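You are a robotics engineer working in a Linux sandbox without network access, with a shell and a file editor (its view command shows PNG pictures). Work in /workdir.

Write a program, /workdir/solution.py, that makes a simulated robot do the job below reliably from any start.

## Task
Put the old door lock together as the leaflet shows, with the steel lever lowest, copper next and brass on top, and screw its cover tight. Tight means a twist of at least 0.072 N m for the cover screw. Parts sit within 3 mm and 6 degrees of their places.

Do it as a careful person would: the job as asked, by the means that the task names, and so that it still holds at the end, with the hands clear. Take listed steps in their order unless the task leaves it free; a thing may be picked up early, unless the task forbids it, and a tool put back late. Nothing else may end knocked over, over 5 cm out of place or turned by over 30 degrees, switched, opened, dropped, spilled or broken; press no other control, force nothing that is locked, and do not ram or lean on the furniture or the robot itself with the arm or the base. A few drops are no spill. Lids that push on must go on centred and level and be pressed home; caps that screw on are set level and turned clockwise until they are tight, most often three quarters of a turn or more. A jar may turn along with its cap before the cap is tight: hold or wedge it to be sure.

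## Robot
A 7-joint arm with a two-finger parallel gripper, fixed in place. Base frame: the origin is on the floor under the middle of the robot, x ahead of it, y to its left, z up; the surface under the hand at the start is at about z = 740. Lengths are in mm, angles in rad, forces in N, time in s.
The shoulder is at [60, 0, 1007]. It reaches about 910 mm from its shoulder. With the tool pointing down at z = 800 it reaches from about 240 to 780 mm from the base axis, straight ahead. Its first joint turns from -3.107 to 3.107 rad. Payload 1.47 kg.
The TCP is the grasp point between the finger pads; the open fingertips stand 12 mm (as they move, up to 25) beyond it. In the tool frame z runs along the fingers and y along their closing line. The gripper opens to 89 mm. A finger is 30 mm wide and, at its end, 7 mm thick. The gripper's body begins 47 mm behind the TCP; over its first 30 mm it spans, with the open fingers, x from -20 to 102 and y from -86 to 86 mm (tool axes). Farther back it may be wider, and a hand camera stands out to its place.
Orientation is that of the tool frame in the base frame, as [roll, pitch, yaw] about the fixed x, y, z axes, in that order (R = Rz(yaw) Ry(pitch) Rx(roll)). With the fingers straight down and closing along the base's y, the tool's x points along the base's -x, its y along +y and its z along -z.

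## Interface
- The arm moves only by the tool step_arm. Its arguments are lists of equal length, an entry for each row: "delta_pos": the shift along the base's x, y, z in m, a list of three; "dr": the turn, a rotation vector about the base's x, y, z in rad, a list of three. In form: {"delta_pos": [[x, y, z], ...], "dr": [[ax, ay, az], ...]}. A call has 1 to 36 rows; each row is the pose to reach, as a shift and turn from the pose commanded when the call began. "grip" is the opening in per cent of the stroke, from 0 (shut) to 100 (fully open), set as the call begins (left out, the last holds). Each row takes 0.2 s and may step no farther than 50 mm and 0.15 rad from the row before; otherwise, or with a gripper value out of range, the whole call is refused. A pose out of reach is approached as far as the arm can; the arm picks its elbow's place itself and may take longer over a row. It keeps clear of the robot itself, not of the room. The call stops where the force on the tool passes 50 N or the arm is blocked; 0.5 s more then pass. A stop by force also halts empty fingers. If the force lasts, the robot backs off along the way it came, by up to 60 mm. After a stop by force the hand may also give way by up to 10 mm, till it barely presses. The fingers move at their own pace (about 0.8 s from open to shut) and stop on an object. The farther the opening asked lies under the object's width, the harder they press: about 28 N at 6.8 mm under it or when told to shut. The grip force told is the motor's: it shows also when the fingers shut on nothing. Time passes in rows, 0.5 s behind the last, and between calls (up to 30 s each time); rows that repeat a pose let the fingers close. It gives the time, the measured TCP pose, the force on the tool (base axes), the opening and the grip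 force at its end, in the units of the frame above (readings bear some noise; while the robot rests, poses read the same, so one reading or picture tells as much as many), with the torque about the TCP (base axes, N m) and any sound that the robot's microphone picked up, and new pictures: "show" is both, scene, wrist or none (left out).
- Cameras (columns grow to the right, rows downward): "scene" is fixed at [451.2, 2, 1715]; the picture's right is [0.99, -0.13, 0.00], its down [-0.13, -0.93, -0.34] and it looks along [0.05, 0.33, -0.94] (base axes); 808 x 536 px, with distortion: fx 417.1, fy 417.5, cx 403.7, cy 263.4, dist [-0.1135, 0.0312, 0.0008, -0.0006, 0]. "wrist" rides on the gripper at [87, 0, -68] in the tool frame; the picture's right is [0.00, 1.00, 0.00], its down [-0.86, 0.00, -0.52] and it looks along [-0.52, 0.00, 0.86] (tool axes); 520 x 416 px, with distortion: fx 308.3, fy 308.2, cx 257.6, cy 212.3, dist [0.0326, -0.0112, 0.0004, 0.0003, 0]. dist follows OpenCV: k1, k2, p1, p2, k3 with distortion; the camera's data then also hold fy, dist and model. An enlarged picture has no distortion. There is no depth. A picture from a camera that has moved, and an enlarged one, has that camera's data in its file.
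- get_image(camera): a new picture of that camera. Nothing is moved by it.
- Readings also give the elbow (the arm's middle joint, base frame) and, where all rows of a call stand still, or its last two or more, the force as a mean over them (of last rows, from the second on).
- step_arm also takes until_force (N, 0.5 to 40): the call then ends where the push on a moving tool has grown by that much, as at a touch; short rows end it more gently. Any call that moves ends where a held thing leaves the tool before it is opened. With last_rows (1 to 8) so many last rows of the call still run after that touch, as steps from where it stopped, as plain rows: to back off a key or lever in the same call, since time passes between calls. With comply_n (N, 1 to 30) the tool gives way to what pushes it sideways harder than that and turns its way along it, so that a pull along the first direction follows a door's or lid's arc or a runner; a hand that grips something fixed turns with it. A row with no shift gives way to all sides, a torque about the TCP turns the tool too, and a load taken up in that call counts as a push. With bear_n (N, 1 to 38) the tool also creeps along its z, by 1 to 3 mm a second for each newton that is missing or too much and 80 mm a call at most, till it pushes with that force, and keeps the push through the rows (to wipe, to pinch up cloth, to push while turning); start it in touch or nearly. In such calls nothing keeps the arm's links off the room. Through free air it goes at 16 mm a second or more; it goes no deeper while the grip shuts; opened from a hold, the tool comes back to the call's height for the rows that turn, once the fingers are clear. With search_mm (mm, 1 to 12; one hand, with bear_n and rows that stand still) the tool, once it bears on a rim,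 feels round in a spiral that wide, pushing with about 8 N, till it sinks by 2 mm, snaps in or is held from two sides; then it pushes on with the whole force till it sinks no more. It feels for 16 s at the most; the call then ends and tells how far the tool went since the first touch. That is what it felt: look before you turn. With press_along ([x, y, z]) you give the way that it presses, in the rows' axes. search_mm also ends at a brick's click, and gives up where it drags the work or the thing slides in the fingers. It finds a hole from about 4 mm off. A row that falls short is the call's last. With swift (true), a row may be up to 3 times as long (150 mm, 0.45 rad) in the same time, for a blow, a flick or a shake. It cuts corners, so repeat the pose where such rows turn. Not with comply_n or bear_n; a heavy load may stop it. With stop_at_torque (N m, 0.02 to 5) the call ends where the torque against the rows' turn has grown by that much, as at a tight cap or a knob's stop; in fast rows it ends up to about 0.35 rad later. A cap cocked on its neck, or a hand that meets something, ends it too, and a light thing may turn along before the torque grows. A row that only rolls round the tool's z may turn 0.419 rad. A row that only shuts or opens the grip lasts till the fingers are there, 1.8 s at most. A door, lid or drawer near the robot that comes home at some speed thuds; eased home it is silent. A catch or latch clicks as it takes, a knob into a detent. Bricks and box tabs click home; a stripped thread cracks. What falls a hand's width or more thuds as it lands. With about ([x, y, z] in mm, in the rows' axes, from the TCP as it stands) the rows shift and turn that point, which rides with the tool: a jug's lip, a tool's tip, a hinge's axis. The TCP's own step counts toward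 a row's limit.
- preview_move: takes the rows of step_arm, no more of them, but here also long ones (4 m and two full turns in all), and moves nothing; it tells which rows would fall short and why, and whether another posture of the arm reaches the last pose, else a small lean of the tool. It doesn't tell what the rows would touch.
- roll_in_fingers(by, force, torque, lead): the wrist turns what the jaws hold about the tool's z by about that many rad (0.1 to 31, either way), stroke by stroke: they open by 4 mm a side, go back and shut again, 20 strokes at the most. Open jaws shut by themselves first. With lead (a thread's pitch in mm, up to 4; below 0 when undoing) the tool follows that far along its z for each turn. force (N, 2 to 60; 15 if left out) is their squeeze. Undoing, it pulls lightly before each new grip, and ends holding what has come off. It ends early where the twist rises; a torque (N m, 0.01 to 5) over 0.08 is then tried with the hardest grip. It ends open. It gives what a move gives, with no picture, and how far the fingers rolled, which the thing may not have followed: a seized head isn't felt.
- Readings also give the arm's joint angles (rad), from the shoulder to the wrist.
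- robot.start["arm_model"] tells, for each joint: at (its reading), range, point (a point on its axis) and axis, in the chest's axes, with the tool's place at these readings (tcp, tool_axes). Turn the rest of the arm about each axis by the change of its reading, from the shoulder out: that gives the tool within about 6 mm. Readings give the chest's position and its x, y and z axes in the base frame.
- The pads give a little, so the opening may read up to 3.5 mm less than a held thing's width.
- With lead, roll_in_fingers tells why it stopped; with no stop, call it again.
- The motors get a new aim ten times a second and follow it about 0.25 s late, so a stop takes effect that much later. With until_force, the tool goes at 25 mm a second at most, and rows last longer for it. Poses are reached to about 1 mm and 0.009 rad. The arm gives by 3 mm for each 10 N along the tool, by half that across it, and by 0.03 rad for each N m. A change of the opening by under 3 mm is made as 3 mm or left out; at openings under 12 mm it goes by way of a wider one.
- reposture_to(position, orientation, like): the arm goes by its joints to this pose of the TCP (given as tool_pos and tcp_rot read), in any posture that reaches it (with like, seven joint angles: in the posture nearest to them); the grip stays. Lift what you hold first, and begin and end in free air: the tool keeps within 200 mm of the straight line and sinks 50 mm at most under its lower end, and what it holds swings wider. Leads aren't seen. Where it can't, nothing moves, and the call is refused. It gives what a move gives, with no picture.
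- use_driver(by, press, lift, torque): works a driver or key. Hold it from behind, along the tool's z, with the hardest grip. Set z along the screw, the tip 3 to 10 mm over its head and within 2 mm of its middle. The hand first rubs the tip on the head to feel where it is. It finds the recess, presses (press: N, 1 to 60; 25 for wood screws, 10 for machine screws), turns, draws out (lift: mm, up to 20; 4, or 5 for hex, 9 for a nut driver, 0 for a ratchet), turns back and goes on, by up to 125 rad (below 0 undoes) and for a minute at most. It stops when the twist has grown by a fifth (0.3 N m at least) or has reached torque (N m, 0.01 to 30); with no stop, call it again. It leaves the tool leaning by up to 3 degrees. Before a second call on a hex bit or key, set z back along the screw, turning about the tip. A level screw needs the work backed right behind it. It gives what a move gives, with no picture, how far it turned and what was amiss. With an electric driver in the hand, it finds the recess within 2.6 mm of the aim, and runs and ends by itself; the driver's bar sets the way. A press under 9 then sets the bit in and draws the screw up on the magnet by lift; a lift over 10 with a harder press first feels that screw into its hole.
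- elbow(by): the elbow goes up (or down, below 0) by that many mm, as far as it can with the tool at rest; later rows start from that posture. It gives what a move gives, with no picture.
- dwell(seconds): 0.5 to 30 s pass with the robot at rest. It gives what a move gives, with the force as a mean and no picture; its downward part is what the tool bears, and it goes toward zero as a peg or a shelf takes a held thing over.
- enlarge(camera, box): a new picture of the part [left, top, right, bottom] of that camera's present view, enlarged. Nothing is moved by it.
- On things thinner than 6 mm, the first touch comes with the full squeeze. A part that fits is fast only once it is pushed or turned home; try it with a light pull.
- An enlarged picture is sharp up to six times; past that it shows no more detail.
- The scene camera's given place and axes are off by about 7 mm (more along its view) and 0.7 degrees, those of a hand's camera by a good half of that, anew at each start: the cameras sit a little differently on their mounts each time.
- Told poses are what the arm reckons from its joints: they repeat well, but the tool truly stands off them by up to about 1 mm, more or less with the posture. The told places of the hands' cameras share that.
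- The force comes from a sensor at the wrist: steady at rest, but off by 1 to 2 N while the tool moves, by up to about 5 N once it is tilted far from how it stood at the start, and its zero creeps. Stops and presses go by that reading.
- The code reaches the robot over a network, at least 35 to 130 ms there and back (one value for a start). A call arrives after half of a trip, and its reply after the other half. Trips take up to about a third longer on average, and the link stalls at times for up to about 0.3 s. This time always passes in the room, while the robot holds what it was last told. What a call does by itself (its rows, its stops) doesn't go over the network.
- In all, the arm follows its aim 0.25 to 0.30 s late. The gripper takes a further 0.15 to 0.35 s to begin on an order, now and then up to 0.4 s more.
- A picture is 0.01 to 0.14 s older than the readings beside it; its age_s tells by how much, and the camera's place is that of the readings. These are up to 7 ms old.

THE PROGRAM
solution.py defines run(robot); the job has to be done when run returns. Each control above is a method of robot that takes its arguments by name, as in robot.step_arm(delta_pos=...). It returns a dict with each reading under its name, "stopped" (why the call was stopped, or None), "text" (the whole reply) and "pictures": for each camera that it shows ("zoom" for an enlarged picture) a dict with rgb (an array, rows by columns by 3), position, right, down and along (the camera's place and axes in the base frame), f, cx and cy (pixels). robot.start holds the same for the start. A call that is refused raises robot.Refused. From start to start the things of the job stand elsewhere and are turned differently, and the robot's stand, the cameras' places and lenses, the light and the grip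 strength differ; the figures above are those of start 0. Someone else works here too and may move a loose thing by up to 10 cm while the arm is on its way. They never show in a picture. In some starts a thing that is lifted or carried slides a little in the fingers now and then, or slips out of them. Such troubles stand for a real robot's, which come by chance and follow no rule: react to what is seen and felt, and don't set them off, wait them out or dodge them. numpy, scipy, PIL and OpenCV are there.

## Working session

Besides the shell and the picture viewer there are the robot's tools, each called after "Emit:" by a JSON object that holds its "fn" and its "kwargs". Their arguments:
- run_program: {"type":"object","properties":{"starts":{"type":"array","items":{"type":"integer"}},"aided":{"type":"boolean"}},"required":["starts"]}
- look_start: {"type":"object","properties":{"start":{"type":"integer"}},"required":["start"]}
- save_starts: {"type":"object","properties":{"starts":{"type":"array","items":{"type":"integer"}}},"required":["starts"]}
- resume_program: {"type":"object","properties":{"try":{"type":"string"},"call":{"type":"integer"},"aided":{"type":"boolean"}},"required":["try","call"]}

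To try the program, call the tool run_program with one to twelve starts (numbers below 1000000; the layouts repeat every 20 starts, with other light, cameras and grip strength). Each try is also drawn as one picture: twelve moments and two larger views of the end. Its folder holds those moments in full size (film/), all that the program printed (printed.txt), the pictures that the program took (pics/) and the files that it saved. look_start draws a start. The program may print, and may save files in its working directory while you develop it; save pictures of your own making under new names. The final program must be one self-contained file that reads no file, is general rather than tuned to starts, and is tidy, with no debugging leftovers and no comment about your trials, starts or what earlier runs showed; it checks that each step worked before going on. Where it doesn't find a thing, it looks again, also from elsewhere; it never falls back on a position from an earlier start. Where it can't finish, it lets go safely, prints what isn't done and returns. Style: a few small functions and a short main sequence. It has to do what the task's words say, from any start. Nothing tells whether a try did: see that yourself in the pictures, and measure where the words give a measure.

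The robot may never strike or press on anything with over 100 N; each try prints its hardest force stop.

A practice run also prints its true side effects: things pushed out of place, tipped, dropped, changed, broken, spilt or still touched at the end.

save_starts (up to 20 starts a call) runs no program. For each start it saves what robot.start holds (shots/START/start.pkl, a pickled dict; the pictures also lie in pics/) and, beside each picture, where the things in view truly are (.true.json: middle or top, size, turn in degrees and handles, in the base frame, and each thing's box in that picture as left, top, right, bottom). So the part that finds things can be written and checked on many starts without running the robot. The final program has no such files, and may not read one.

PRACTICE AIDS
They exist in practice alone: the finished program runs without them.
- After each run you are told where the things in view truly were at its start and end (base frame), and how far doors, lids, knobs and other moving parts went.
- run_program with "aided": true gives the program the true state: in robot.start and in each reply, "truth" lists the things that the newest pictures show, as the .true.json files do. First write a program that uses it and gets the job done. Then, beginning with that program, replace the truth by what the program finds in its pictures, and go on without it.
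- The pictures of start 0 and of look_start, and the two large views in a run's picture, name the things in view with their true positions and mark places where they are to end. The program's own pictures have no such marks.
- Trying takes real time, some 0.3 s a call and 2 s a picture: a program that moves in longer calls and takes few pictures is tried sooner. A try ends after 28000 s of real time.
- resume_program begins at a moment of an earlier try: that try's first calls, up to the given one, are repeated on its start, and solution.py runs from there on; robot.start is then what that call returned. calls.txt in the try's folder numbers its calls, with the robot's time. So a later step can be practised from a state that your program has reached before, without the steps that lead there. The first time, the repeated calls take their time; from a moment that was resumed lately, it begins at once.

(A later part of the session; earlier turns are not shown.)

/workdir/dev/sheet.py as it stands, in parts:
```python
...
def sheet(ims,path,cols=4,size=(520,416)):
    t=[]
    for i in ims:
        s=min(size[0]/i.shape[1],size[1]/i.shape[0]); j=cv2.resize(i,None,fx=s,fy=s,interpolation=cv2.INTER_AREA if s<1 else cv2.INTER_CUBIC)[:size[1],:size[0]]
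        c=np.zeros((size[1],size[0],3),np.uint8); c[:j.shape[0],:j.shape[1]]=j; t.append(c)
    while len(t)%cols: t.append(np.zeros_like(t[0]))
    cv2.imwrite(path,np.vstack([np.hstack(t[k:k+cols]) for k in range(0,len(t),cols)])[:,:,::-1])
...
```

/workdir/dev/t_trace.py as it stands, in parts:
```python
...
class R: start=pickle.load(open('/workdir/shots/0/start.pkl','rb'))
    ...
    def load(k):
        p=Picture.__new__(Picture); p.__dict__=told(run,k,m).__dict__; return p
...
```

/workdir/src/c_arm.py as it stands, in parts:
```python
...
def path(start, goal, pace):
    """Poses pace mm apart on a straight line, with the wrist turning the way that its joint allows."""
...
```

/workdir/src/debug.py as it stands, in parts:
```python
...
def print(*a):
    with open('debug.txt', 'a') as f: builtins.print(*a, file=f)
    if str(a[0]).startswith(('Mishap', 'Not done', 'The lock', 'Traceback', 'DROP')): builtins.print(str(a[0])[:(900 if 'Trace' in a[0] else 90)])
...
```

```bash
cd /workdir; cat src/a_shapes.py; cat dev/base.py; cat dev/show.py
```

```text
"""Puts the old door lock together as its leaflet shows.

Every part is found by fitting a model of its edges to pictures of the wrist camera, measured again
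in the fingers just over its place, let down until it touches, and checked by depth and by sight.
Lengths are in mm, angles in degrees, poses are 4 x 4 matrices in the base frame.
"""
from collections import namedtuple
from contextlib import suppress
from dataclasses import dataclass, field
from functools import cached_property
from itertools import cycle, product

import cv2
import numpy as np
from numpy.linalg import inv, norm
from scipy.ndimage import center_of_mass, maximum_filter1d
from scipy.optimize import least_squares
from scipy.spatial import ConvexHull
from scipy.spatial.transform import Rotation


# ---------------------------------------------------------------- poses and solids

X, Y, UP = np.eye(3)


def pose(x=0, y=0, z=0, *turn):
    """A shift, and a turn given as a rotation vector."""
    T = np.eye(4)
    T[:3, 3] = x, y, z
    if turn:
        T[:3, :3] = Rotation.from_rotvec(turn, degrees=True).as_matrix()
    return T


def spin(angle):
    return pose(0, 0, 0, 0, 0, angle)


def raised(T, height):
    return pose(0, 0, height) @ T


def turn_of(T):
    return Rotation.from_matrix(T[:3, :3]).as_rotvec(degrees=True)


def apply(T, points):
    return np.asarray(points, float) @ T[:3, :3].T + T[:3, 3]


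def unit(v):
    return v / np.maximum(norm(v, axis=-1, keepdims=True), 1e-9)


def angle_between(a, b):
    return np.degrees(np.arccos(np.clip((a * b).sum(-1), -1, 1)))


def swing(a, b):
    """The rotation vector that takes direction a to direction b."""
    return unit(np.cross(a, b)) * angle_between(a, b)


def bearing(v):
    return np.degrees(np.arctan2(v[1], v[0]))


def wrap(angle, period=360):
    return (angle + period / 2) % period - period / 2


def rect(x0, x1, y0, y1):
    return np.array([(x0, y0), (x1, y0), (x1, y1), (x0, y1)], float)


def oval(x, y, width, height=None):
    a = np.linspace(0, 2 * np.pi, 32, endpoint=False)
    return np.c_[x + np.cos(a) * width / 2, y + np.sin(a) * (height or width) / 2]


def loft(*levels):
    """A body through (outline, z) levels; outlines run anticlockwise."""
    return np.array([np.c_[outline, np.full(len(outline), z)] for outline, z in levels], float)


def prism(outline, z0, z1):
    return loft((outline, z0), (outline, z1))


def box(x0, x1, y0, y1, z0, z1):
    return prism(rect(x0, x1, y0, y1), z0, z1)


def bar(x0, x1, half, height, bevel=0):
    """A box along x with its lower edges chamfered."""
    return loft((rect(x0, x1, 1.2 - half, half - 1.2), 0), (rect(x0, x1, -half, half), 2),
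                (rect(x0 + bevel, x1, -half, half), height))


def lathe(x, y, *profile):
    """A round body through (diameter, z) levels."""
    return loft(*[(oval(x, y, diameter), z) for diameter, z in profile])


def rod(x, y, diameter, z0, z1):
    return lathe(x, y, (diameter, z0), (diameter, z1))


def upright(body):
    return body[..., [0, 2, 1]] * [1, -1, 1]


def edges(body, sign):
    """Each edge of a body as its two ends and the normals of its two faces."""
    after = np.roll(body, -1, 1)
    sides = sign * unit(np.cross(after[:-1] - body[1:], after[1:] - body[:-1]))
    cap = np.broadcast_to(unit(np.cross(body[0], after[0]).sum(0)), body[:1].shape)
    faces = np.concatenate([-cap, sides, cap])
    rings = np.stack([body, after, faces[:-1], faces[1:]], 2)
    ribs = np.stack([body[:-1], body[1:], np.roll(sides, 1, 1), sides], 2)
    return np.concatenate([rings.reshape(-1, 4, 3), ribs.reshape(-1, 4, 3)])


class Shape:
    """Points along the edges of some bodies, and a grid of cells that tells what they hide."""

    def __init__(self, solids, holes=(), cell=0.5):
        self.cell, bodies = cell, [(body, 1) for body in solids] + [(body, -1) for body in holes]
        found = np.concatenate([edges(*body) for body in bodies])
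        counts = np.ceil(norm(found[:, 1] - found[:, 0], axis=1) / (3 * cell) + 1e-6).astype(int)
        shares = np.concatenate([(np.arange(n) + 0.5) / n for n in counts])[:, None]
        found = np.repeat(found, counts, 0)
        self.points = found[:, 0] + shares * (found[:, 1] - found[:, 0])
        self.steps = (found[:, 1] - found[:, 0]) / np.repeat(counts, counts)[:, None]
        self.normals = found[:, 2:]
        self.low, self.high = self.points.min(0) - 2 * cell, self.points.max(0) + 2 * cell
        self.bounds = self.low, self.high
        self.middle, self.radius = (self.low + self.high) / 2, norm(self.high - self.low) / 2
        self.cells = np.zeros(np.ceil((self.high - self.low) / cell).astype(int) + 1, np.uint8)
        for body, sign in bodies:
            self.fill((body - self.low) / cell, int(sign > 0))

    def fill(self, body, value):
        axis = np.ptp(body[0], axis=0).argmin()
        body = body[np.argsort(body[:, 0, axis])]
        levels, layers = body[:, 0, axis], np.moveaxis(self.cells, axis, 0)
        for k in range(int(levels[0] + 0.99), int(levels[-1] + 1.01)):
            place = np.interp(k, levels, np.arange(len(levels)))
            i = min(int(place), len(levels) - 2)
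            outline = np.delete(body[i] + (place - i) * (body[i + 1] - body[i]), axis, 1)
            corners = np.rint(outline[:, ::-1] * 16).astype(np.int32)
            layers[k] = cv2.fillPoly(layers[k].copy(), [corners], value, shift=4)

    def at(self, T):
        return apply(T, self.points[::2])

    @cached_property
    def hull(self):
        return self.points[ConvexHull(self.points).vertices]

    @cached_property
    def faces(self):
        """The normals of its hull, each divided by its face's distance from the centre of mass."""
        planes = ConvexHull(self.hull - self.low - self.cell * np.array(center_of_mass(self.cells))).equations
        return planes[:, :3] / -planes[:, 3:]

    def centred(self, T):
        return pose(*-apply(T, self.middle)[:2]) @ T

    def set_down(self, T):
        """The pose T, shifted till the shape stands on the origin."""
        return raised(self.centred(T), -apply(T, self.hull)[:, 2].min())

    def settled(self, ups):
        """For each direction in which it is stood up, the one that points up once it has toppled to rest."""
        for _ in range(8):
            ups = -unit(self.faces[(ups @ self.faces.T).argmin(1)])
        return ups

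    def toppled(self, T):
        """The pose in which it comes to rest on the origin when it is stood there turned as T."""
        return self.set_down(pose(0, 0, 0, *swing(T[:3, :3] @ self.settled(T[2:3, :3])[0], UP)) @ T)

    def holds(self, points):
        i = np.clip(np.rint((points - self.low) / self.cell).astype(int), 0, np.array(self.cells.shape) - 1)
        return self.cells[i[..., 0], i[..., 1], i[..., 2]] > 0

    def hides(self, points, eye):
        rays = eye - points + 1e-6
        a, b = (self.low - points) / rays, (self.high - points) / rays
        first = np.maximum(np.minimum(a, b).max(1), 2 * self.cell / norm(rays, axis=1))
        last = np.minimum(np.maximum(a, b).min(1), 1)
        hit = last > first
        shares = np.linspace(first[hit], last[hit], 30)[..., None]
        hit[hit] = self.holds(points[hit] + shares * rays[hit]).any(0)
        return hit

    def outline(self, T, eye, others=()):
        """The edge points that show from the eye, past the (shape, pose) pairs in others."""
        own_eye = apply(inv(T), eye)
        front = np.einsum('nkc,nc->nk', self.normals, own_eye - self.points) > 0
        sharp = (self.normals[:, 0] * self.normals[:, 1]).sum(1) < 0.8
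        i = np.flatnonzero((front[:, 0] != front[:, 1]) | (sharp & front[:, 0]))
        points = self.points[i] + 1.4 * self.cell * unit((self.normals[i] * front[i, :, None]).sum(1))
        hidden = self.hides(points, own_eye)
        for shape, place in others:
            hidden |= shape.hides(apply(inv(place) @ T, points), apply(inv(place), eye))
        return i[~hidden]


# ---------------------------------------------------------------- the lock

FLOOR = 21  # the case's frame has its origin on its floor, this far over the bench
DOWELS = (-60, 49), (64, -47)
SCREW_AT, PIVOT_AT, HUB_AT, KEY_AT = (-36, 9), (30, -16), (32, 30), (4, -42)


def case_shape():
    wall = [(-75, -58), (75, -58), (75, 58), (-75, 58), (-75, 39.8), (-71, 39.8), (-71, 54), (71, 54),
            (71, -54), (-71, -54), (-71, -29.9), (-75, -29.9)]
    jig = [box(-95, 95, -78, 78, -FLOOR, -4), box(-30, 30, 58, 72, -4, 6.5), box(-30, 30, -72, -58, -4, 6.5)]
    shell = [box(-75, 75, -58, 58, -4, 0), prism(wall, 0, 16), box(-75, -71, -2.1, 20.1, 0, 16)]
    face = [box(-78, -75, a, b, -4, 16) for a, b in ((-70, -29.9), (-2.1, 20.1), (39.8, 70))]
    fittings = [rod(*SCREW_AT, 11, 0, 16), lathe(*PIVOT_AT, (6, 0), (6, 13), (3.6, 16)),
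                rod(*HUB_AT, 27.2, 0, 3.2), rod(*KEY_AT, 12, 0, 2.6), box(0, 3, 22, 38, 0, 6.7),
                rod(23.5, 13.5, 4, 0, 11), rod(40.5, 13.5, 4, 0, 11),
                box(-18, -14, 21.3, 26.3, 0, 10), box(-18, -14, 33.7, 38.7, 0, 10)]
    for dowel in DOWELS:
        fittings += [rod(*dowel, 9, 0, 16), lathe(*dowel, (4.4, 16), (4.4, 20), (2.2, 22.2))]
    holes = [rod(*SCREW_AT, 5, 4, 16), rod(*HUB_AT, 22.8, 0, 3.2), rod(*KEY_AT, 7.2, 0, 2.6)]
    return Shape(jig + shell + face + fittings, holes)


def lever_shape(belly, gate):
    outline = [(-70, -12), (-42, -12), (-32, -belly), (-18, -belly), (-8, -12), (5, -10), (10, -4), (10, 4),
               (5, 10), (-8, 12), (-70, 12)]
    window = [(-61.8, -4.35), (-40.1, -4.35), (-40.1, 4.35), (-48, 4.35), (-48, gate), (-53.7, gate),
              (-53.7, 4.35), (-61.8, 4.35)]
    return Shape([prism(outline, 0, 3)], [prism(window, 0, 3), rod(0, 0, 6.8, 0, 3)])


def keyhole(x, y):
    a = np.linspace(-2.5, 2.5, 15)
    return np.r_[np.c_[np.cos(a), np.sin(a)] * 3.4, [(-13.3, 1.95), (-13.3, -1.95)]] + (x, y)


def cover_shape():
    solids = [box(-75, 75, -58, 58, 0, 3.2), box(-18, 17.3, -8, -1, 3.2, 15),
              lathe(*HUB_AT, (22, 3.2), (22, 13), (20, 15))]
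    holes = [rod(*HUB_AT, 12, 0, 15), rod(*SCREW_AT, 5.6, 0, 3.2), prism(keyhole(*KEY_AT), 0, 3.5)]
    return Shape(solids, holes + [rod(*dowel, 5.2, 0, 3.2) for dowel in DOWELS])


CASE, COVER = case_shape(), cover_shape()
HUB = Shape([rod(0, 0, 22, 0, 15.3), rod(0, 0, 15.6, 15.3, 18.8), box(-3, 3, -19.5, 19.5, 5.8, 13.8)],
            [box(-4.2, 4.2, -4.2, 4.2, 0, 18.8)])
DEAD_BOLT = Shape([bar(-65.5, -31.6, 12.85, 14.1), box(-31.6, 65.5, -10, 10, 0, 3),
                   lathe(-0.6, 0, (5, 3), (5, 13), (3, 15))], [box(44.5, 56.4, -3.5, 3.5, 0, 3)])
LATCH = Shape([bar(-42, -6.4, 9, 14.5, bevel=10.6), bar(-6.4, 36.5, 3.05, 8), bar(36.5, 41.9, 11.05, 12.5)])
SCREW, SCREW_CORE = (Shape([rod(0, 0, shank, 0, 15.5), lathe(0, 0, (8.6, 15.5), (8.6, 18.7), (6.6, 20))])
                     for shank in (5, 3.8))
ROSE = Shape([lathe(0, 0, (46, 0), (46, 7.5), (42, 9.3), (30, 11.1))],
             [lathe(0, 0, (25.4, 0), (23.1, 1.5), (23.1, 11.1))])
KEY = Shape([lathe(0, 0, (3.6, -0.8), (6, 1.2), (6, 45)), rod(0, 0, 8, 23, 25.5),
             box(-12, -2.9, -1.5, 1.5, 3.9, 12.7), upright(prism(oval(0, 55, 27.8, 22), -2, 2))],
            [upright(prism(oval(0, 56, 17.5, 11), -2, 2))])
KNOB = Shape([lathe(0, 0, (4, 0), (7, 1.6)), box(-4, 4, -4, 4, 1.6, 27.5), rod(0, 0, 17.8, 27.5, 45),
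              lathe(0, 0, (18, 45), (43, 51.4), (45.6, 52.8), (50.2, 58.3), (50.2, 59.7), (39.5, 70.3), (36.5, 71.4),
                    (20, 73.6))])
DRIVER = Shape([lathe(0, 0, *profile)[..., [2, 0, 1]] for profile in (
    [(1.8, 0), (5.2, 2), (6, 3.8), (6, 15.7)], [(6, 15.7), (6, 100)],
    [(12, 100), (20, 101.7), (24.3, 104.5), (26.3, 109.5), (24.4, 119), (25, 126)],
    [(25, 126), (30.3, 141), (32.2, 153), (33, 195), (27, 200), (14, 203.5)])])
RACK = Shape([box(-100, 100, -25, 25, 0, 24)],
             [rod(-80, 0, 5.6, 16, 24.4), prism(keyhole(-15, 0), 4, 24.4), rod(65, 0, 11.8, 4, 24.4)])
TRAY = Shape([box(-50, 50, -80, 80, 0, 5)])
RAILS = Shape([box(-37, -29, -80, 80, 5, 14), box(29, 37, -80, 80, 5, 14)])
LEAFLET = Shape([loft(*[(rect(-210, 210, 0.52 * z, 193 - z / 5), z) for z in np.linspace(0, 266, 25)])], cell=1.5)
FINGER = Shape([box(-15.5, 15.5, -0.3, 7.5, 0, 41), loft((rect(-7, 7, 0, 14), 7), (rect(-8, 8, 0, 15), 35)),
                loft((rect(-16, 16, -1, 14), 41), (rect(-18, 18, -1, 45), 75))])
import numpy as np, cv2, pickle
from scipy.spatial.transform import Rotation as Rot

class Arm:
    def __init__(s, robot):
        s.r = robot; s.last = robot.start; s.sync()
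    def sync(s):
        s.p = np.array(s.last['tool_pos'], float); s.R = Rot.from_euler('xyz', s.last['tcp_rot']).as_matrix()
    def go(s, p=None, R=None, step=40., ang=0.13, **kw):
        p = s.p if p is None else np.array(p, float); R = s.R if R is None else R
        d = p - s.p; w = Rot.from_matrix(R @ s.R.T).as_rotvec()
        n = int(max(1, np.ceil(np.linalg.norm(d) / step), np.ceil(np.linalg.norm(w) / ang)))
        k = 0
        while k < n:
            m = min(36, n - k)
            f = [(i + 1) / n for i in range(m)]
            s.last = s.r.step_arm(delta_pos=[(d * a / 1000).tolist() for a in f], dr=[(w * a).tolist() for a in f], **kw)
            k += m
            if s.last['stopped']:
                print('stopped', s.last['stopped']); s.sync(); return s.last
        s.p, s.R = p, R
        return s.last

def down(yaw, tilt=0.):
    """tool down; yaw 0 = tool x along base -x; tilt>0 makes the camera look more straight down"""
    R0 = np.diag([-1., 1, -1])
    return Rot.from_euler('z', yaw, degrees=True).as_matrix() @ R0 @ Rot.from_euler('y', tilt, degrees=True).as_matrix()

CAM_P = np.array([87., 0, -68]); CAM_A = np.array([-0.518, 0, 0.855])
def view_pose(target, dist, R):
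    return np.array(target, float) - R @ (CAM_A * dist + CAM_P)
"""show.py RUN n,n,n [cols] : overlays of logged fits"""
import sys,pickle,glob
sys.path.insert(0,'/workdir/dev')
exec(''.join(open(f'/workdir/src/{f}.py').read() for f in ('a_shapes','b_vision')))
from sheet import sheet
np.set_printoptions(precision=2,suppress=True,linewidth=200)
LEVER14,LEVER15,LEVER16=lever_shape(13.6,6.9),lever_shape(14.7,7.7),lever_shape(16,8.4)
def log(run): return pickle.load(open(sorted(glob.glob(f"/workdir/runs/{run}/log.pkl") or glob.glob(f"/workdir/runs/{run}*/log.pkl"))[0],"rb"))
def pics(e): return [Picture(dict(d,rgb=cv2.imdecode(d['rgb'],1)),m,[(FINGER,T) for T in d.get('fingers',[])]) for d,m in e['pictures']]
def others(e): return [(globals()[n],P) for n,P in e['others'] if n in globals()]
def draw(pic,shape,T,oth=(),label=''):
    gain=min(3,230/np.percentile(pic.rgb,99))
    im=cv2.resize(np.clip(pic.rgb*gain,0,255).astype(np.uint8),None,fx=2,fy=2,interpolation=cv2.INTER_CUBIC)
    i=pic.outline(shape,T,oth); C=inv(pic.camera)@T
    if len(i):
        w=nearest_edges(pic,shape,i,C,.25)[2]
        for u,k in zip(pic.project(apply(C,shape.points[i])),w): cv2.circle(im,(int(round((u[0]*2+.5)*4)),int(round((u[1]*2+.5)*4))),7,(0,255,0) if k>.3 else (255,0,255),-1,cv2.LINE_AA,2)
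    cv2.putText(im,label,(8,34),0,1.1,(255,255,0),2)
    return im
if __name__=='__main__':
    L=log(sys.argv[1]); ims=[]
    for n in eval('['+sys.argv[2]+']'):
        e=L[n]
        for p in pics(e): ims.append(draw(p,globals()[e['shape']],e['R'],others(e),f"{n} {e['shape']} {e['fit']:.2f}"))
    cols=int(sys.argv[3]) if len(sys.argv)>3 else 3; w=min(1040,2000//cols)
    sheet(ims,'/workdir/pics/a.png',cols,(w,w*4//5))
```

```bash
cd /workdir; for s in 64 68 70; do echo == $s; awk '{printf "%s:%s:%s ", $1,$2,substr($4,1,3)}' runs/030_start$s/calls.txt | fold -w 200 | sed -n '12,30p' | head -0; done; cat runs/030_start64/pics/033_zoom.json; python3 - <<'E'
import json,glob,numpy as np
for s in (64,68,70):
    print('==',s)
    t={int(l.split()[0]):l.split()[1] for l in open(f'runs/030_start{s}/calls.txt') if l.split()[0].isdigit()}
    out=[]
    for f in sorted(glob.glob(f'runs/030_start{s}/pics/*_zoom.json')):
        d=json.load(open(f)); n=int(f.split('/')[-1][:3])
        out.append(f"{n}@{t.get(n)}:f{d['f']:.0f},z{d['position'][2]:.0f}")
    print(' '.join(out[:230] if s!=68 else out[90:260]))
E
```

```text
== 64
== 68
== 70
{"position": [739.0, -38.0, 1160.5], "right": [-0.0521, -0.9986, -0.0022], "down": [-0.9911, 0.0514, 0.1234], "along": [-0.1231, 0.0087, -0.9924], "f": 313.0, "cx": 257.7, "cy": 212.9, "age_s": 0.1}== 64
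3@5.0:f313,z1181 6@12.0:f313,z1181 7@17.5:f767,z1181 10@22.7:f464,z984 13@38.3:f326,z914 16@43.8:f341,z913 20@50.2:f335,z914 33@75.0:f313,z1160 36@81.6:f313,z1040 38@85.0:f313,z1041 41@87.8:f313,z1041 43@93.0:f313,z1040 46@98.1:f313,z1041 48@101.2:f313,z1041 51@111.4:f313,z1041 52@112.5:f632,z1041 53@113.8:f660,z1041 54@118.3:f589,z1041 56@122.0:f589,z1041 57@124.8:f934,z1041 58@131.6:f1296,z1041 59@131.8:f1375,z1041 61@135.2:f1463,z1041 62@136.4:f1375,z1041 65@146.9:f313,z1041 66@149.2:f669,z1041 67@156.6:f648,z1041 68@156.7:f649,z1041 69@157.7:f562,z1041 71@162.6:f1302,z1041 72@165.2:f1340,z1041 73@171.3:f1305,z1041 77@175.1:f313,z1041 78@176.6:f618,z1041 79@178.0:f615,z1041 80@179.4:f612,z1041 81@181.2:f615,z1041 84@190.5:f313,z1040 85@190.6:f551,z1041 88@195.0:f313,z1041 89@196.2:f628,z1041 90@197.4:f1467,z1041 91@198.8:f1838,z1041 95@204.8:f1164,z883 97@207.0:f1226,z859 105@223.4:f893,z880 108@225.9:f353,z882 109@227.3:f888,z882 121@244.4:f1314,z896 123@246.9:f1500,z990 131@260.1:f1170,z905 134@263.9:f1216,z881 141@277.4:f898,z901 144@281.6:f350,z882 145@282.8:f893,z882 157@300.2:f1313,z896 159@303.1:f472,z879 161@305.9:f451,z856 169@318.6:f375,z873 171@321.1:f325,z878 172@322.3:f374,z878 182@337.8:f479,z890 186@341.8:f627,z880 188@345.8:f602,z856 195@355.7:f490,z877 198@359.6:f361,z880 199@361.1:f490,z880 210@376.3:f671,z898 214@382.6:f682,z881 216@386.2:f671,z858 222@401.9:f566,z887 225@405.4:f313,z876 226@408.8:f566,z876 237@442.1:f748,z892 241@449.6:f682,z883 243@451.4:f671,z858 257@483.4:f313,z1041 259@486.9:f313,z1041 261@490.4:f313,z1040 263@493.7:f313,z1042 266@496.8:f313,z1040 268@511.7:f313,z1041 270@529.8:f624,z990 273@536.9:f313,z961 275@540.5:f313,z961 276@542.4:f891,z961 278@546.7:f313,z961 279@546.9:f1043,z961 280@551.8:f973,z961 281@551.9:f759,z961 283@557.1:f313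,z960 286@564.8:f313,z961 288@568.6:f313,z961 293@578.5:f313,z1041 295@582.0:f313,z1041 297@585.3:f313,z1041 300@588.2:f313,z1041 302@604.1:f313,z1041 304@609.7:f313,z1041 306@614.8:f702,z1020 308@620.1:f627,z991 311@625.9:f313,z961 313@628.3:f313,z960 314@629.0:f886,z960 316@632.6:f313,z961 317@637.0:f1037,z961 318@640.1:f973,z961 320@644.6:f313,z961 322@647.9:f313,z961 324@651.3:f313,z961 330@661.7:f313,z1041 332@664.6:f313,z1041 334@681.3:f313,z1041 336@686.5:f313,z1041 338@691.2:f313,z1041 340@693.3:f313,z1040 342@697.3:f702,z1021 345@704.2:f313,z991 346@704.9:f949,z991 348@706.2:f313,z990 350@707.8:f313,z990 352@711.5:f313,z991 354@718.1:f313,z991 355@719.2:f866,z991 356@722.9:f933,z991 357@723.0:f929,z991 359@726.3:f313,z991 365@736.7:f313,z1041 367@740.1:f313,z1041 369@743.0:f313,z1040 371@760.1:f313,z1040 373@777.8:f313,z1041 375@782.5:f313,z1041 377@788.7:f549,z961 380@795.2:f313,z1021 382@802.9:f313,z1020 384@806.8:f313,z1021 385@809.3:f941,z1021 387@810.9:f313,z1021 389@812.2:f313,z1021 390@812.9:f1088,z1021 391@816.9:f1050,z1021 392@817.0:f978,z1021 393@821.1:f1068,z1021 394@824.2:f1018,z1021 395@825.0:f1018,z1021 397@828.8:f313,z1020 403@839.1:f313,z1041 405@842.6:f313,z1040 407@845.9:f313,z1041 409@848.9:f313,z1041 411@867.7:f313,z1041 413@873.0:f313,z1041 415@878.9:f625,z990 418@885.0:f551,z962 420@890.4:f313,z1021 422@895.6:f313,z1021 424@899.8:f313,z1020 425@903.0:f959,z1020 427@907.5:f313,z1021 432@914.4:f313,z1021 433@917.8:f1088,z1021 434@917.9:f1041,z1021 435@921.4:f978,z1021 436@921.5:f1068,z1021 437@924.7:f1018,z1021 438@924.8:f1028,z1021 440@927.8:f313,z1021 445@971.1:f313,z1041 447@972.8:f313,z1040 449@976.5:f313,z1041 451@980.0:f313,z1041 453@984.1:f313,z1040 456@995.5:f313,z1041 458@1000.0:f630,z992 460@1004.1:f313,z961 462@1007.9:f313,z961 463@1011.1:f886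,z961 465@1014.4:f313,z960 466@1014.5:f1037,z960 468@1018.0:f313,z960 471@1024.7:f313,z960 473@1027.6:f313,z961 478@1063.3:f313,z1041 480@1079.6:f313,z1041 482@1084.7:f313,z1041 484@1089.3:f313,z1041 486@1094.8:f313,z1041 488@1099.5:f313,z1041 490@1101.1:f700,z1020 493@1103.4:f625,z991 495@1104.7:f313,z961 497@1108.3:f313,z961 498@1112.4:f886,z961 500@1116.6:f313,z961 501@1120.2:f1037,z961 502@1120.3:f968,z961 504@1123.6:f313,z961 506@1126.9:f313,z961 509@1133.9:f313,z961 514@1140.2:f313,z1040 516@1156.0:f313,z1040 518@1172.8:f313,z1040 520@1191.4:f313,z1040 522@1210.0:f313,z1042 524@1214.6:f313,z1041 526@1220.5:f700,z1020 528@1222.2:f627,z991 531@1226.6:f549,z960 533@1231.4:f313,z1021 535@1236.1:f313,z1021 537@1242.9:f313,z1021 538@1243.8:f959,z1021 540@1247.5:f313,z1021 542@1250.8:f313,z1020 543@1254.0:f1088,z1020 544@1254.1:f1040,z1020 545@1257.5:f970,z1020 546@1257.6:f1059,z1020 547@1261.0:f1009,z1020 548@1261.1:f1018,z1020 550@1264.3:f313,z1021 556@1298.8:f313,z1040 558@1317.3:f313,z1041 560@1320.7:f313,z1041 562@1338.5:f313,z1041 564@1344.1:f313,z1041 566@1349.1:f313,z1040 568@1350.9:f625,z990 570@1354.8:f549,z960
== 68
220@392.5:f675,z867 222@396.9:f669,z843 229@406.9:f561,z872 231@409.9:f313,z876 232@411.9:f563,z876 244@427.2:f745,z892 247@431.6:f674,z881 249@436.0:f666,z858 256@446.2:f561,z887 258@448.0:f313,z875 259@451.2:f559,z875 269@468.4:f745,z894 273@475.3:f679,z881 275@477.7:f662,z858 281@485.2:f561,z886 283@492.3:f313,z876 284@492.4:f559,z876 295@510.6:f742,z898 298@517.1:f424,z880 300@518.5:f400,z856 307@531.8:f328,z879 309@533.8:f313,z888 310@535.0:f328,z888 321@553.0:f436,z911 324@556.7:f313,z1040 326@559.1:f313,z1039 328@562.0:f313,z1040 330@564.4:f313,z1040 332@566.8:f313,z1040 334@569.8:f313,z1040 338@577.6:f1844,z900 340@581.6:f1844,z877 346@593.8:f1305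,z903 348@597.8:f372,z896 349@600.2:f1305,z896 360@621.8:f1838,z912 363@628.1:f1840,z894 513@912.4:f1844,z894 516@916.5:f396,z940 518@920.1:f379,z916 527@934.5:f313,z919 531@943.5:f1856,z987 532@943.6:f313,z987 539@952.5:f1877,z980 540@953.9:f313,z980 571@1000.6:f375,z914 574@1007.1:f1043,z873 576@1008.5:f1070,z849 582@1017.5:f824,z871 584@1020.7:f390,z892 585@1022.7:f820,z892 596@1045.2:f1189,z906 599@1051.8:f1078,z934 602@1055.3:f1030,z910 609@1129.2:f719,z925 611@1133.1:f420,z929 612@1133.2:f719,z929 623@1156.0:f1108,z938 626@1161.5:f961,z937 628@1165.2:f903,z914 643@1222.8:f945,z934 645@1256.3:f947,z955 648@1260.2:f313,z1039 650@1264.0:f313,z1039 652@1268.2:f313,z1040 654@1272.5:f313,z1039 656@1276.4:f313,z1040 658@1282.5:f313,z1039 660@1288.0:f528,z990 663@1292.1:f466,z961 665@1295.8:f313,z1018 667@1299.0:f313,z1020 669@1302.3:f313,z1020 670@1305.7:f1024,z1020 672@1309.1:f313,z1020 674@1312.4:f313,z1019 676@1316.0:f313,z1020 682@1386.7:f940,z934 684@1390.5:f945,z955 686@1391.5:f313,z1039 688@1395.4:f313,z1040 690@1399.4:f313,z1040 692@1403.3:f313,z1040 694@1409.3:f313,z1040 696@1414.7:f313,z1040 698@1418.4:f528,z989 701@1422.1:f464,z960 703@1425.3:f313,z1020 705@1428.6:f313,z1020 707@1432.0:f313,z1020 709@1435.4:f313,z1019 711@1438.7:f313,z1020 713@1442.3:f313,z1019 719@1513.0:f945,z935 721@1516.9:f945,z954 723@1521.6:f313,z1040 725@1525.6:f313,z1040 727@1529.4:f313,z1040 729@1532.4:f313,z1040 731@1536.5:f313,z1039 733@1541.0:f313,z1040 735@1544.7:f530,z990 737@1548.3:f464,z959 740@1554.7:f313,z1020 742@1558.1:f313,z1019 744@1561.5:f313,z1020 745@1561.6:f1024,z1020 747@1564.9:f313,z1020 749@1568.5:f313,z1019 751@1600.8:f313,z1020 756@1642.0:f940,z934 758@1646.1:f940,z954 760@1650.3:f313,z1040 762@1654.3:f313,z1040 764@1657.2:f313,z1039 766@1661.2:f313,z1040 768@1665.7:f313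,z1040 770@1669.4:f313,z1039 772@1673.1:f530,z990 775@1679.5:f466,z960 777@1683.0:f313,z1019 779@1686.4:f313,z1020 781@1689.7:f313,z1020 782@1689.8:f1024,z1020 784@1693.4:f313,z1020 786@1726.7:f313,z1020 788@1760.4:f313,z1020 793@1773.0:f940,z934 795@1777.1:f945,z955 797@1781.1:f313,z1040 799@1784.8:f313,z1039 802@1793.2:f313,z1040 804@1797.0:f313,z1040 806@1800.9:f313,z1040 808@1804.1:f313,z1040 810@1807.4:f528,z990 812@1810.9:f465,z960 814@1814.4:f313,z1019 817@1817.8:f313,z1019 819@1821.5:f313,z1020 821@1855.0:f313,z1020 823@1888.5:f313,z1020 825@1892.9:f313,z1020 830@1901.8:f945,z935 832@1906.0:f940,z954 834@1909.9:f313,z1040 836@1912.9:f313,z1039 838@1917.0:f313,z1040 840@1921.5:f313,z1040 842@1925.2:f313,z1039 844@1929.0:f313,z1040 846@1932.2:f528,z989 849@1938.9:f464,z960 851@1942.4:f313,z1020 853@1945.6:f313,z1020 855@1949.2:f313,z1020 857@1982.5:f313,z1020 859@2016.2:f313,z1020 861@2017.2:f313,z1020 866@2029.1:f947,z935 868@2033.3:f940,z954 870@2037.5:f313,z1039 872@2040.5:f313,z1039 874@2044.5:f313,z1040 876@2049.0:f313,z1040 878@2052.7:f313,z1039 881@2059.5:f313,z1040 883@2062.7:f530,z990 885@2066.1:f464,z960 887@2069.6:f313,z1019
== 70
3@5.0:f313,z1182 4@6.7:f812,z1182 8@16.9:f466,z984 10@23.3:f321,z914 13@33.4:f342,z914 17@42.7:f329,z914 30@69.5:f313,z1160 33@73.0:f313,z1040 35@76.4:f313,z1041 38@82.1:f313,z1040 40@84.1:f313,z1041 43@90.2:f313,z1040 45@92.7:f313,z1041 48@97.0:f313,z1040 49@99.7:f605,z1040 50@102.2:f604,z1040 51@103.1:f604,z1040 52@103.8:f749,z1040 54@110.8:f750,z1040 55@111.0:f921,z1040 56@116.3:f957,z1040 57@120.7:f1288,z1040 59@124.1:f1365,z1040 60@130.8:f1412,z1040 61@131.0:f1423,z1040 62@132.3:f1365,z1040 64@143.6:f1354,z1040 65@146.0:f1363,z1040 66@154.2:f1423,z1040 67@154.3:f1422,z1040 70@158.4:f313,z1041 71@162.2:f560,z1041 72@164.0:f1295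,z1041 74@167.8:f1327,z1041 75@171.4:f1305,z1041 78@177.1:f313,z1040 79@177.2:f623,z1040 82@181.5:f313,z1040 83@182.9:f653,z1040 86@187.2:f313,z1040 87@191.1:f623,z1040 88@191.2:f623,z1040 89@191.4:f630,z1040 90@194.6:f1589,z1040 91@195.9:f1836,z1040 94@199.6:f313,z1041 98@205.6:f1156,z883 100@207.8:f1198,z859 108@220.8:f873,z879 110@224.7:f350,z881 111@224.8:f878,z881 124@247.2:f1295,z894 126@249.3:f470,z880 128@252.3:f448,z854 136@264.4:f371,z872 139@268.6:f324,z879 140@268.8:f372,z879 152@288.0:f477,z890 155@291.9:f624,z879 157@294.4:f599,z855 165@307.6:f484,z876 167@310.1:f356,z880 168@311.3:f486,z880 178@327.3:f668,z897 182@331.3:f674,z881 184@335.4:f668,z857 190@344.5:f563,z886 193@348.3:f313,z876 194@349.9:f561,z876 206@367.1:f748,z891 209@371.3:f677,z881 211@377.2:f668,z859 217@393.5:f563,z887 220@397.0:f313,z876 221@400.3:f561,z876 231@431.6:f749,z895 235@461.6:f674,z880 237@466.3:f669,z858 243@480.8:f560,z886 253@501.4:f313,z1041 255@504.8:f313,z1040 257@508.4:f313,z1041 260@515.4:f313,z1041 262@518.1:f313,z1040 264@534.4:f313,z1040 266@537.2:f622,z991 269@561.1:f602,z973 271@565.7:f642,z972 274@575.1:f313,z960 276@579.9:f313,z960 278@582.6:f313,z961 280@586.5:f313,z960 282@593.5:f313,z960 285@598.2:f313,z960 290@608.4:f313,z1041 292@612.0:f313,z1040 294@615.6:f313,z1040 296@618.6:f313,z1041 299@636.8:f313,z1040 301@641.3:f313,z1040 303@645.9:f700,z1021 305@651.1:f600,z972 307@656.1:f642,z972 310@663.5:f313,z991 312@667.4:f313,z990 314@671.4:f313,z991 316@675.2:f313,z990 318@678.6:f313,z991 319@681.8:f926,z991 321@685.4:f313,z990 327@695.3:f313,z1040 329@711.5:f313,z1040 331@716.8:f313,z1040 333@722.1:f313,z1041 335@727.1:f313,z1040 337@733.3:f313,z1040 339@738.6:f547,z961 342@746.1:f313,z1021 344@750.7:f313,z1020 346@754.1:f313,z1020 348@757.5:f313,z1020 350@761.1:f313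,z1021 351@761.3:f1080,z1021 352@764.8:f1050,z1021 354@768.4:f313,z1021 360@792.7:f313,z1041 362@816.2:f313,z1040 364@821.0:f313,z1041 366@826.5:f313,z1040 368@831.9:f313,z1041 370@837.6:f313,z1040 372@840.0:f620,z989 375@848.8:f313,z961 377@852.8:f313,z961 379@856.6:f313,z961 381@860.1:f313,z960 383@863.4:f313,z961 385@867.0:f313,z960 391@877.3:f313,z1040 393@895.5:f313,z1041 395@898.2:f313,z1040 397@926.3:f313,z1041 399@931.4:f313,z1040 401@937.2:f313,z1041 403@943.0:f698,z1020 405@948.2:f600,z972 408@951.5:f640,z972 410@956.3:f313,z990 412@960.6:f313,z991 414@964.6:f313,z990 416@968.5:f313,z991 419@975.1:f313,z990 420@975.2:f926,z990 422@978.8:f313,z990 427@988.8:f313,z1040 429@1005.1:f313,z1041 431@1011.0:f313,z1040 433@1016.1:f313,z1041 435@1021.8:f313,z1040 437@1027.5:f313,z1041 439@1033.3:f548,z961 442@1040.7:f600,z971 444@1045.3:f644,z972 446@1048.7:f313,z1021 448@1052.1:f313,z1021 450@1055.6:f313,z1020 453@1059.3:f313,z1021 455@1062.7:f313,z1020 456@1065.3:f1049,z1020 457@1065.5:f1089,z1020 458@1081.5:f1018,z1020 459@1081.6:f992,z1020 461@1084.2:f313,z1021 466@1117.8:f313,z1040 468@1123.0:f313,z1041 470@1128.5:f313,z1040 472@1130.2:f313,z1040 474@1134.2:f313,z1041 476@1141.0:f313,z1041 478@1145.6:f621,z990 481@1149.2:f313,z960 483@1152.5:f313,z960 485@1156.1:f313,z961 487@1159.7:f313,z961 489@1163.3:f313,z960 491@1166.2:f313,z961 496@1213.0:f313,z1041 498@1217.5:f313,z1041 500@1222.1:f313,z1040 502@1227.0:f313,z1040 505@1232.2:f313,z1040 507@1234.3:f313,z1041 509@1238.1:f700,z1021 511@1244.7:f602,z972 513@1249.3:f640,z971 515@1252.6:f313,z991 517@1256.0:f313,z990 520@1259.6:f313,z991 522@1263.1:f313,z990 524@1266.7:f313,z990 525@1269.6:f926,z990 527@1285.0:f313,z990 532@1311.6:f313,z1041 534@1316.4:f313,z1041 536@1321.2:f313,z1040 538@1326.2:f313,z1040 540@1331.2:f313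,z1041 542@1336.8:f313,z1041 544@1343.7:f545,z960 547@1348.4:f602,z972 549@1351.8:f642,z972 551@1355.1:f313,z1020 553@1358.6:f313,z1020 555@1362.1:f313,z1021 557@1365.7:f313,z1020 559@1368.4:f313,z1020 560@1382.5:f1080,z1020 561@1382.6:f1041,z1020 563@1385.2:f313,z1021 569@1418.0:f313,z1041 571@1423.0:f313,z1040 573@1428.0:f313,z1041 575@1433.5:f313,z1040 577@1437.2:f313,z1040 579@1443.3:f313,z1041 581@None:f622,z990 583@None:f600,z972 585@None:f642,z972 587@None:f313,z961 590@None:f313,z960
```

```bash
cd /workdir; cat dev/sheet.py; cat > dev/zs.py <<'E'
"""zs.py cols RUN:n,n ... : raw pictures of a run"""
import sys,cv2,numpy as np
sys.path.insert(0,'/workdir/dev')
from sheet import sheet
ims=[]
for a in sys.argv[2:]:
    run,ns=a.split(':')
    for n in ns.split(','):
        im=cv2.imread(f'/workdir/runs/{run}/pics/{int(n):03d}_zoom.png')[...,::-1]
        im=np.clip(im*min(3,235/np.percentile(im,99)),0,255).astype(np.uint8).copy()
        cv2.putText(im,f'{run[-2:]}:{n}',(6,22),0,.7,(255,255,0),2); ims.append(im)
cols=int(sys.argv[1]); w=min(1040,2000//cols)
sheet(ims,'/workdir/pics/a.png',cols,(w,w*4//5))
E
python3 dev/zs.py 3 030_start64:243,270,276,279 030_start68:628,643,645 030_start70:266,269
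```

```text
import pickle,cv2,numpy as np,sys
def sheet(ims,path,cols=4,size=(520,416)):
    t=[]
    for i in ims:
        s=min(size[0]/i.shape[1],size[1]/i.shape[0]); j=cv2.resize(i,None,fx=s,fy=s,interpolation=cv2.INTER_AREA if s<1 else cv2.INTER_CUBIC)[:size[1],:size[0]]
        c=np.zeros((size[1],size[0],3),np.uint8); c[:j.shape[0],:j.shape[1]]=j; t.append(c)
    while len(t)%cols: t.append(np.zeros_like(t[0]))
    cv2.imwrite(path,np.vstack([np.hstack(t[k:k+cols]) for k in range(0,len(t),cols)])[:,:,::-1])
def pic(r): return list(r['pictures'].values())[0]
if __name__=='__main__':
    o=pickle.load(open(sys.argv[1],'rb')); names=sys.argv[3].split(',')
    sheet([pic(r)['rgb'] for N in names for n,r in o if n==N],sys.argv[2],int(sys.argv[4]) if len(sys.argv)>4 else 4)
```

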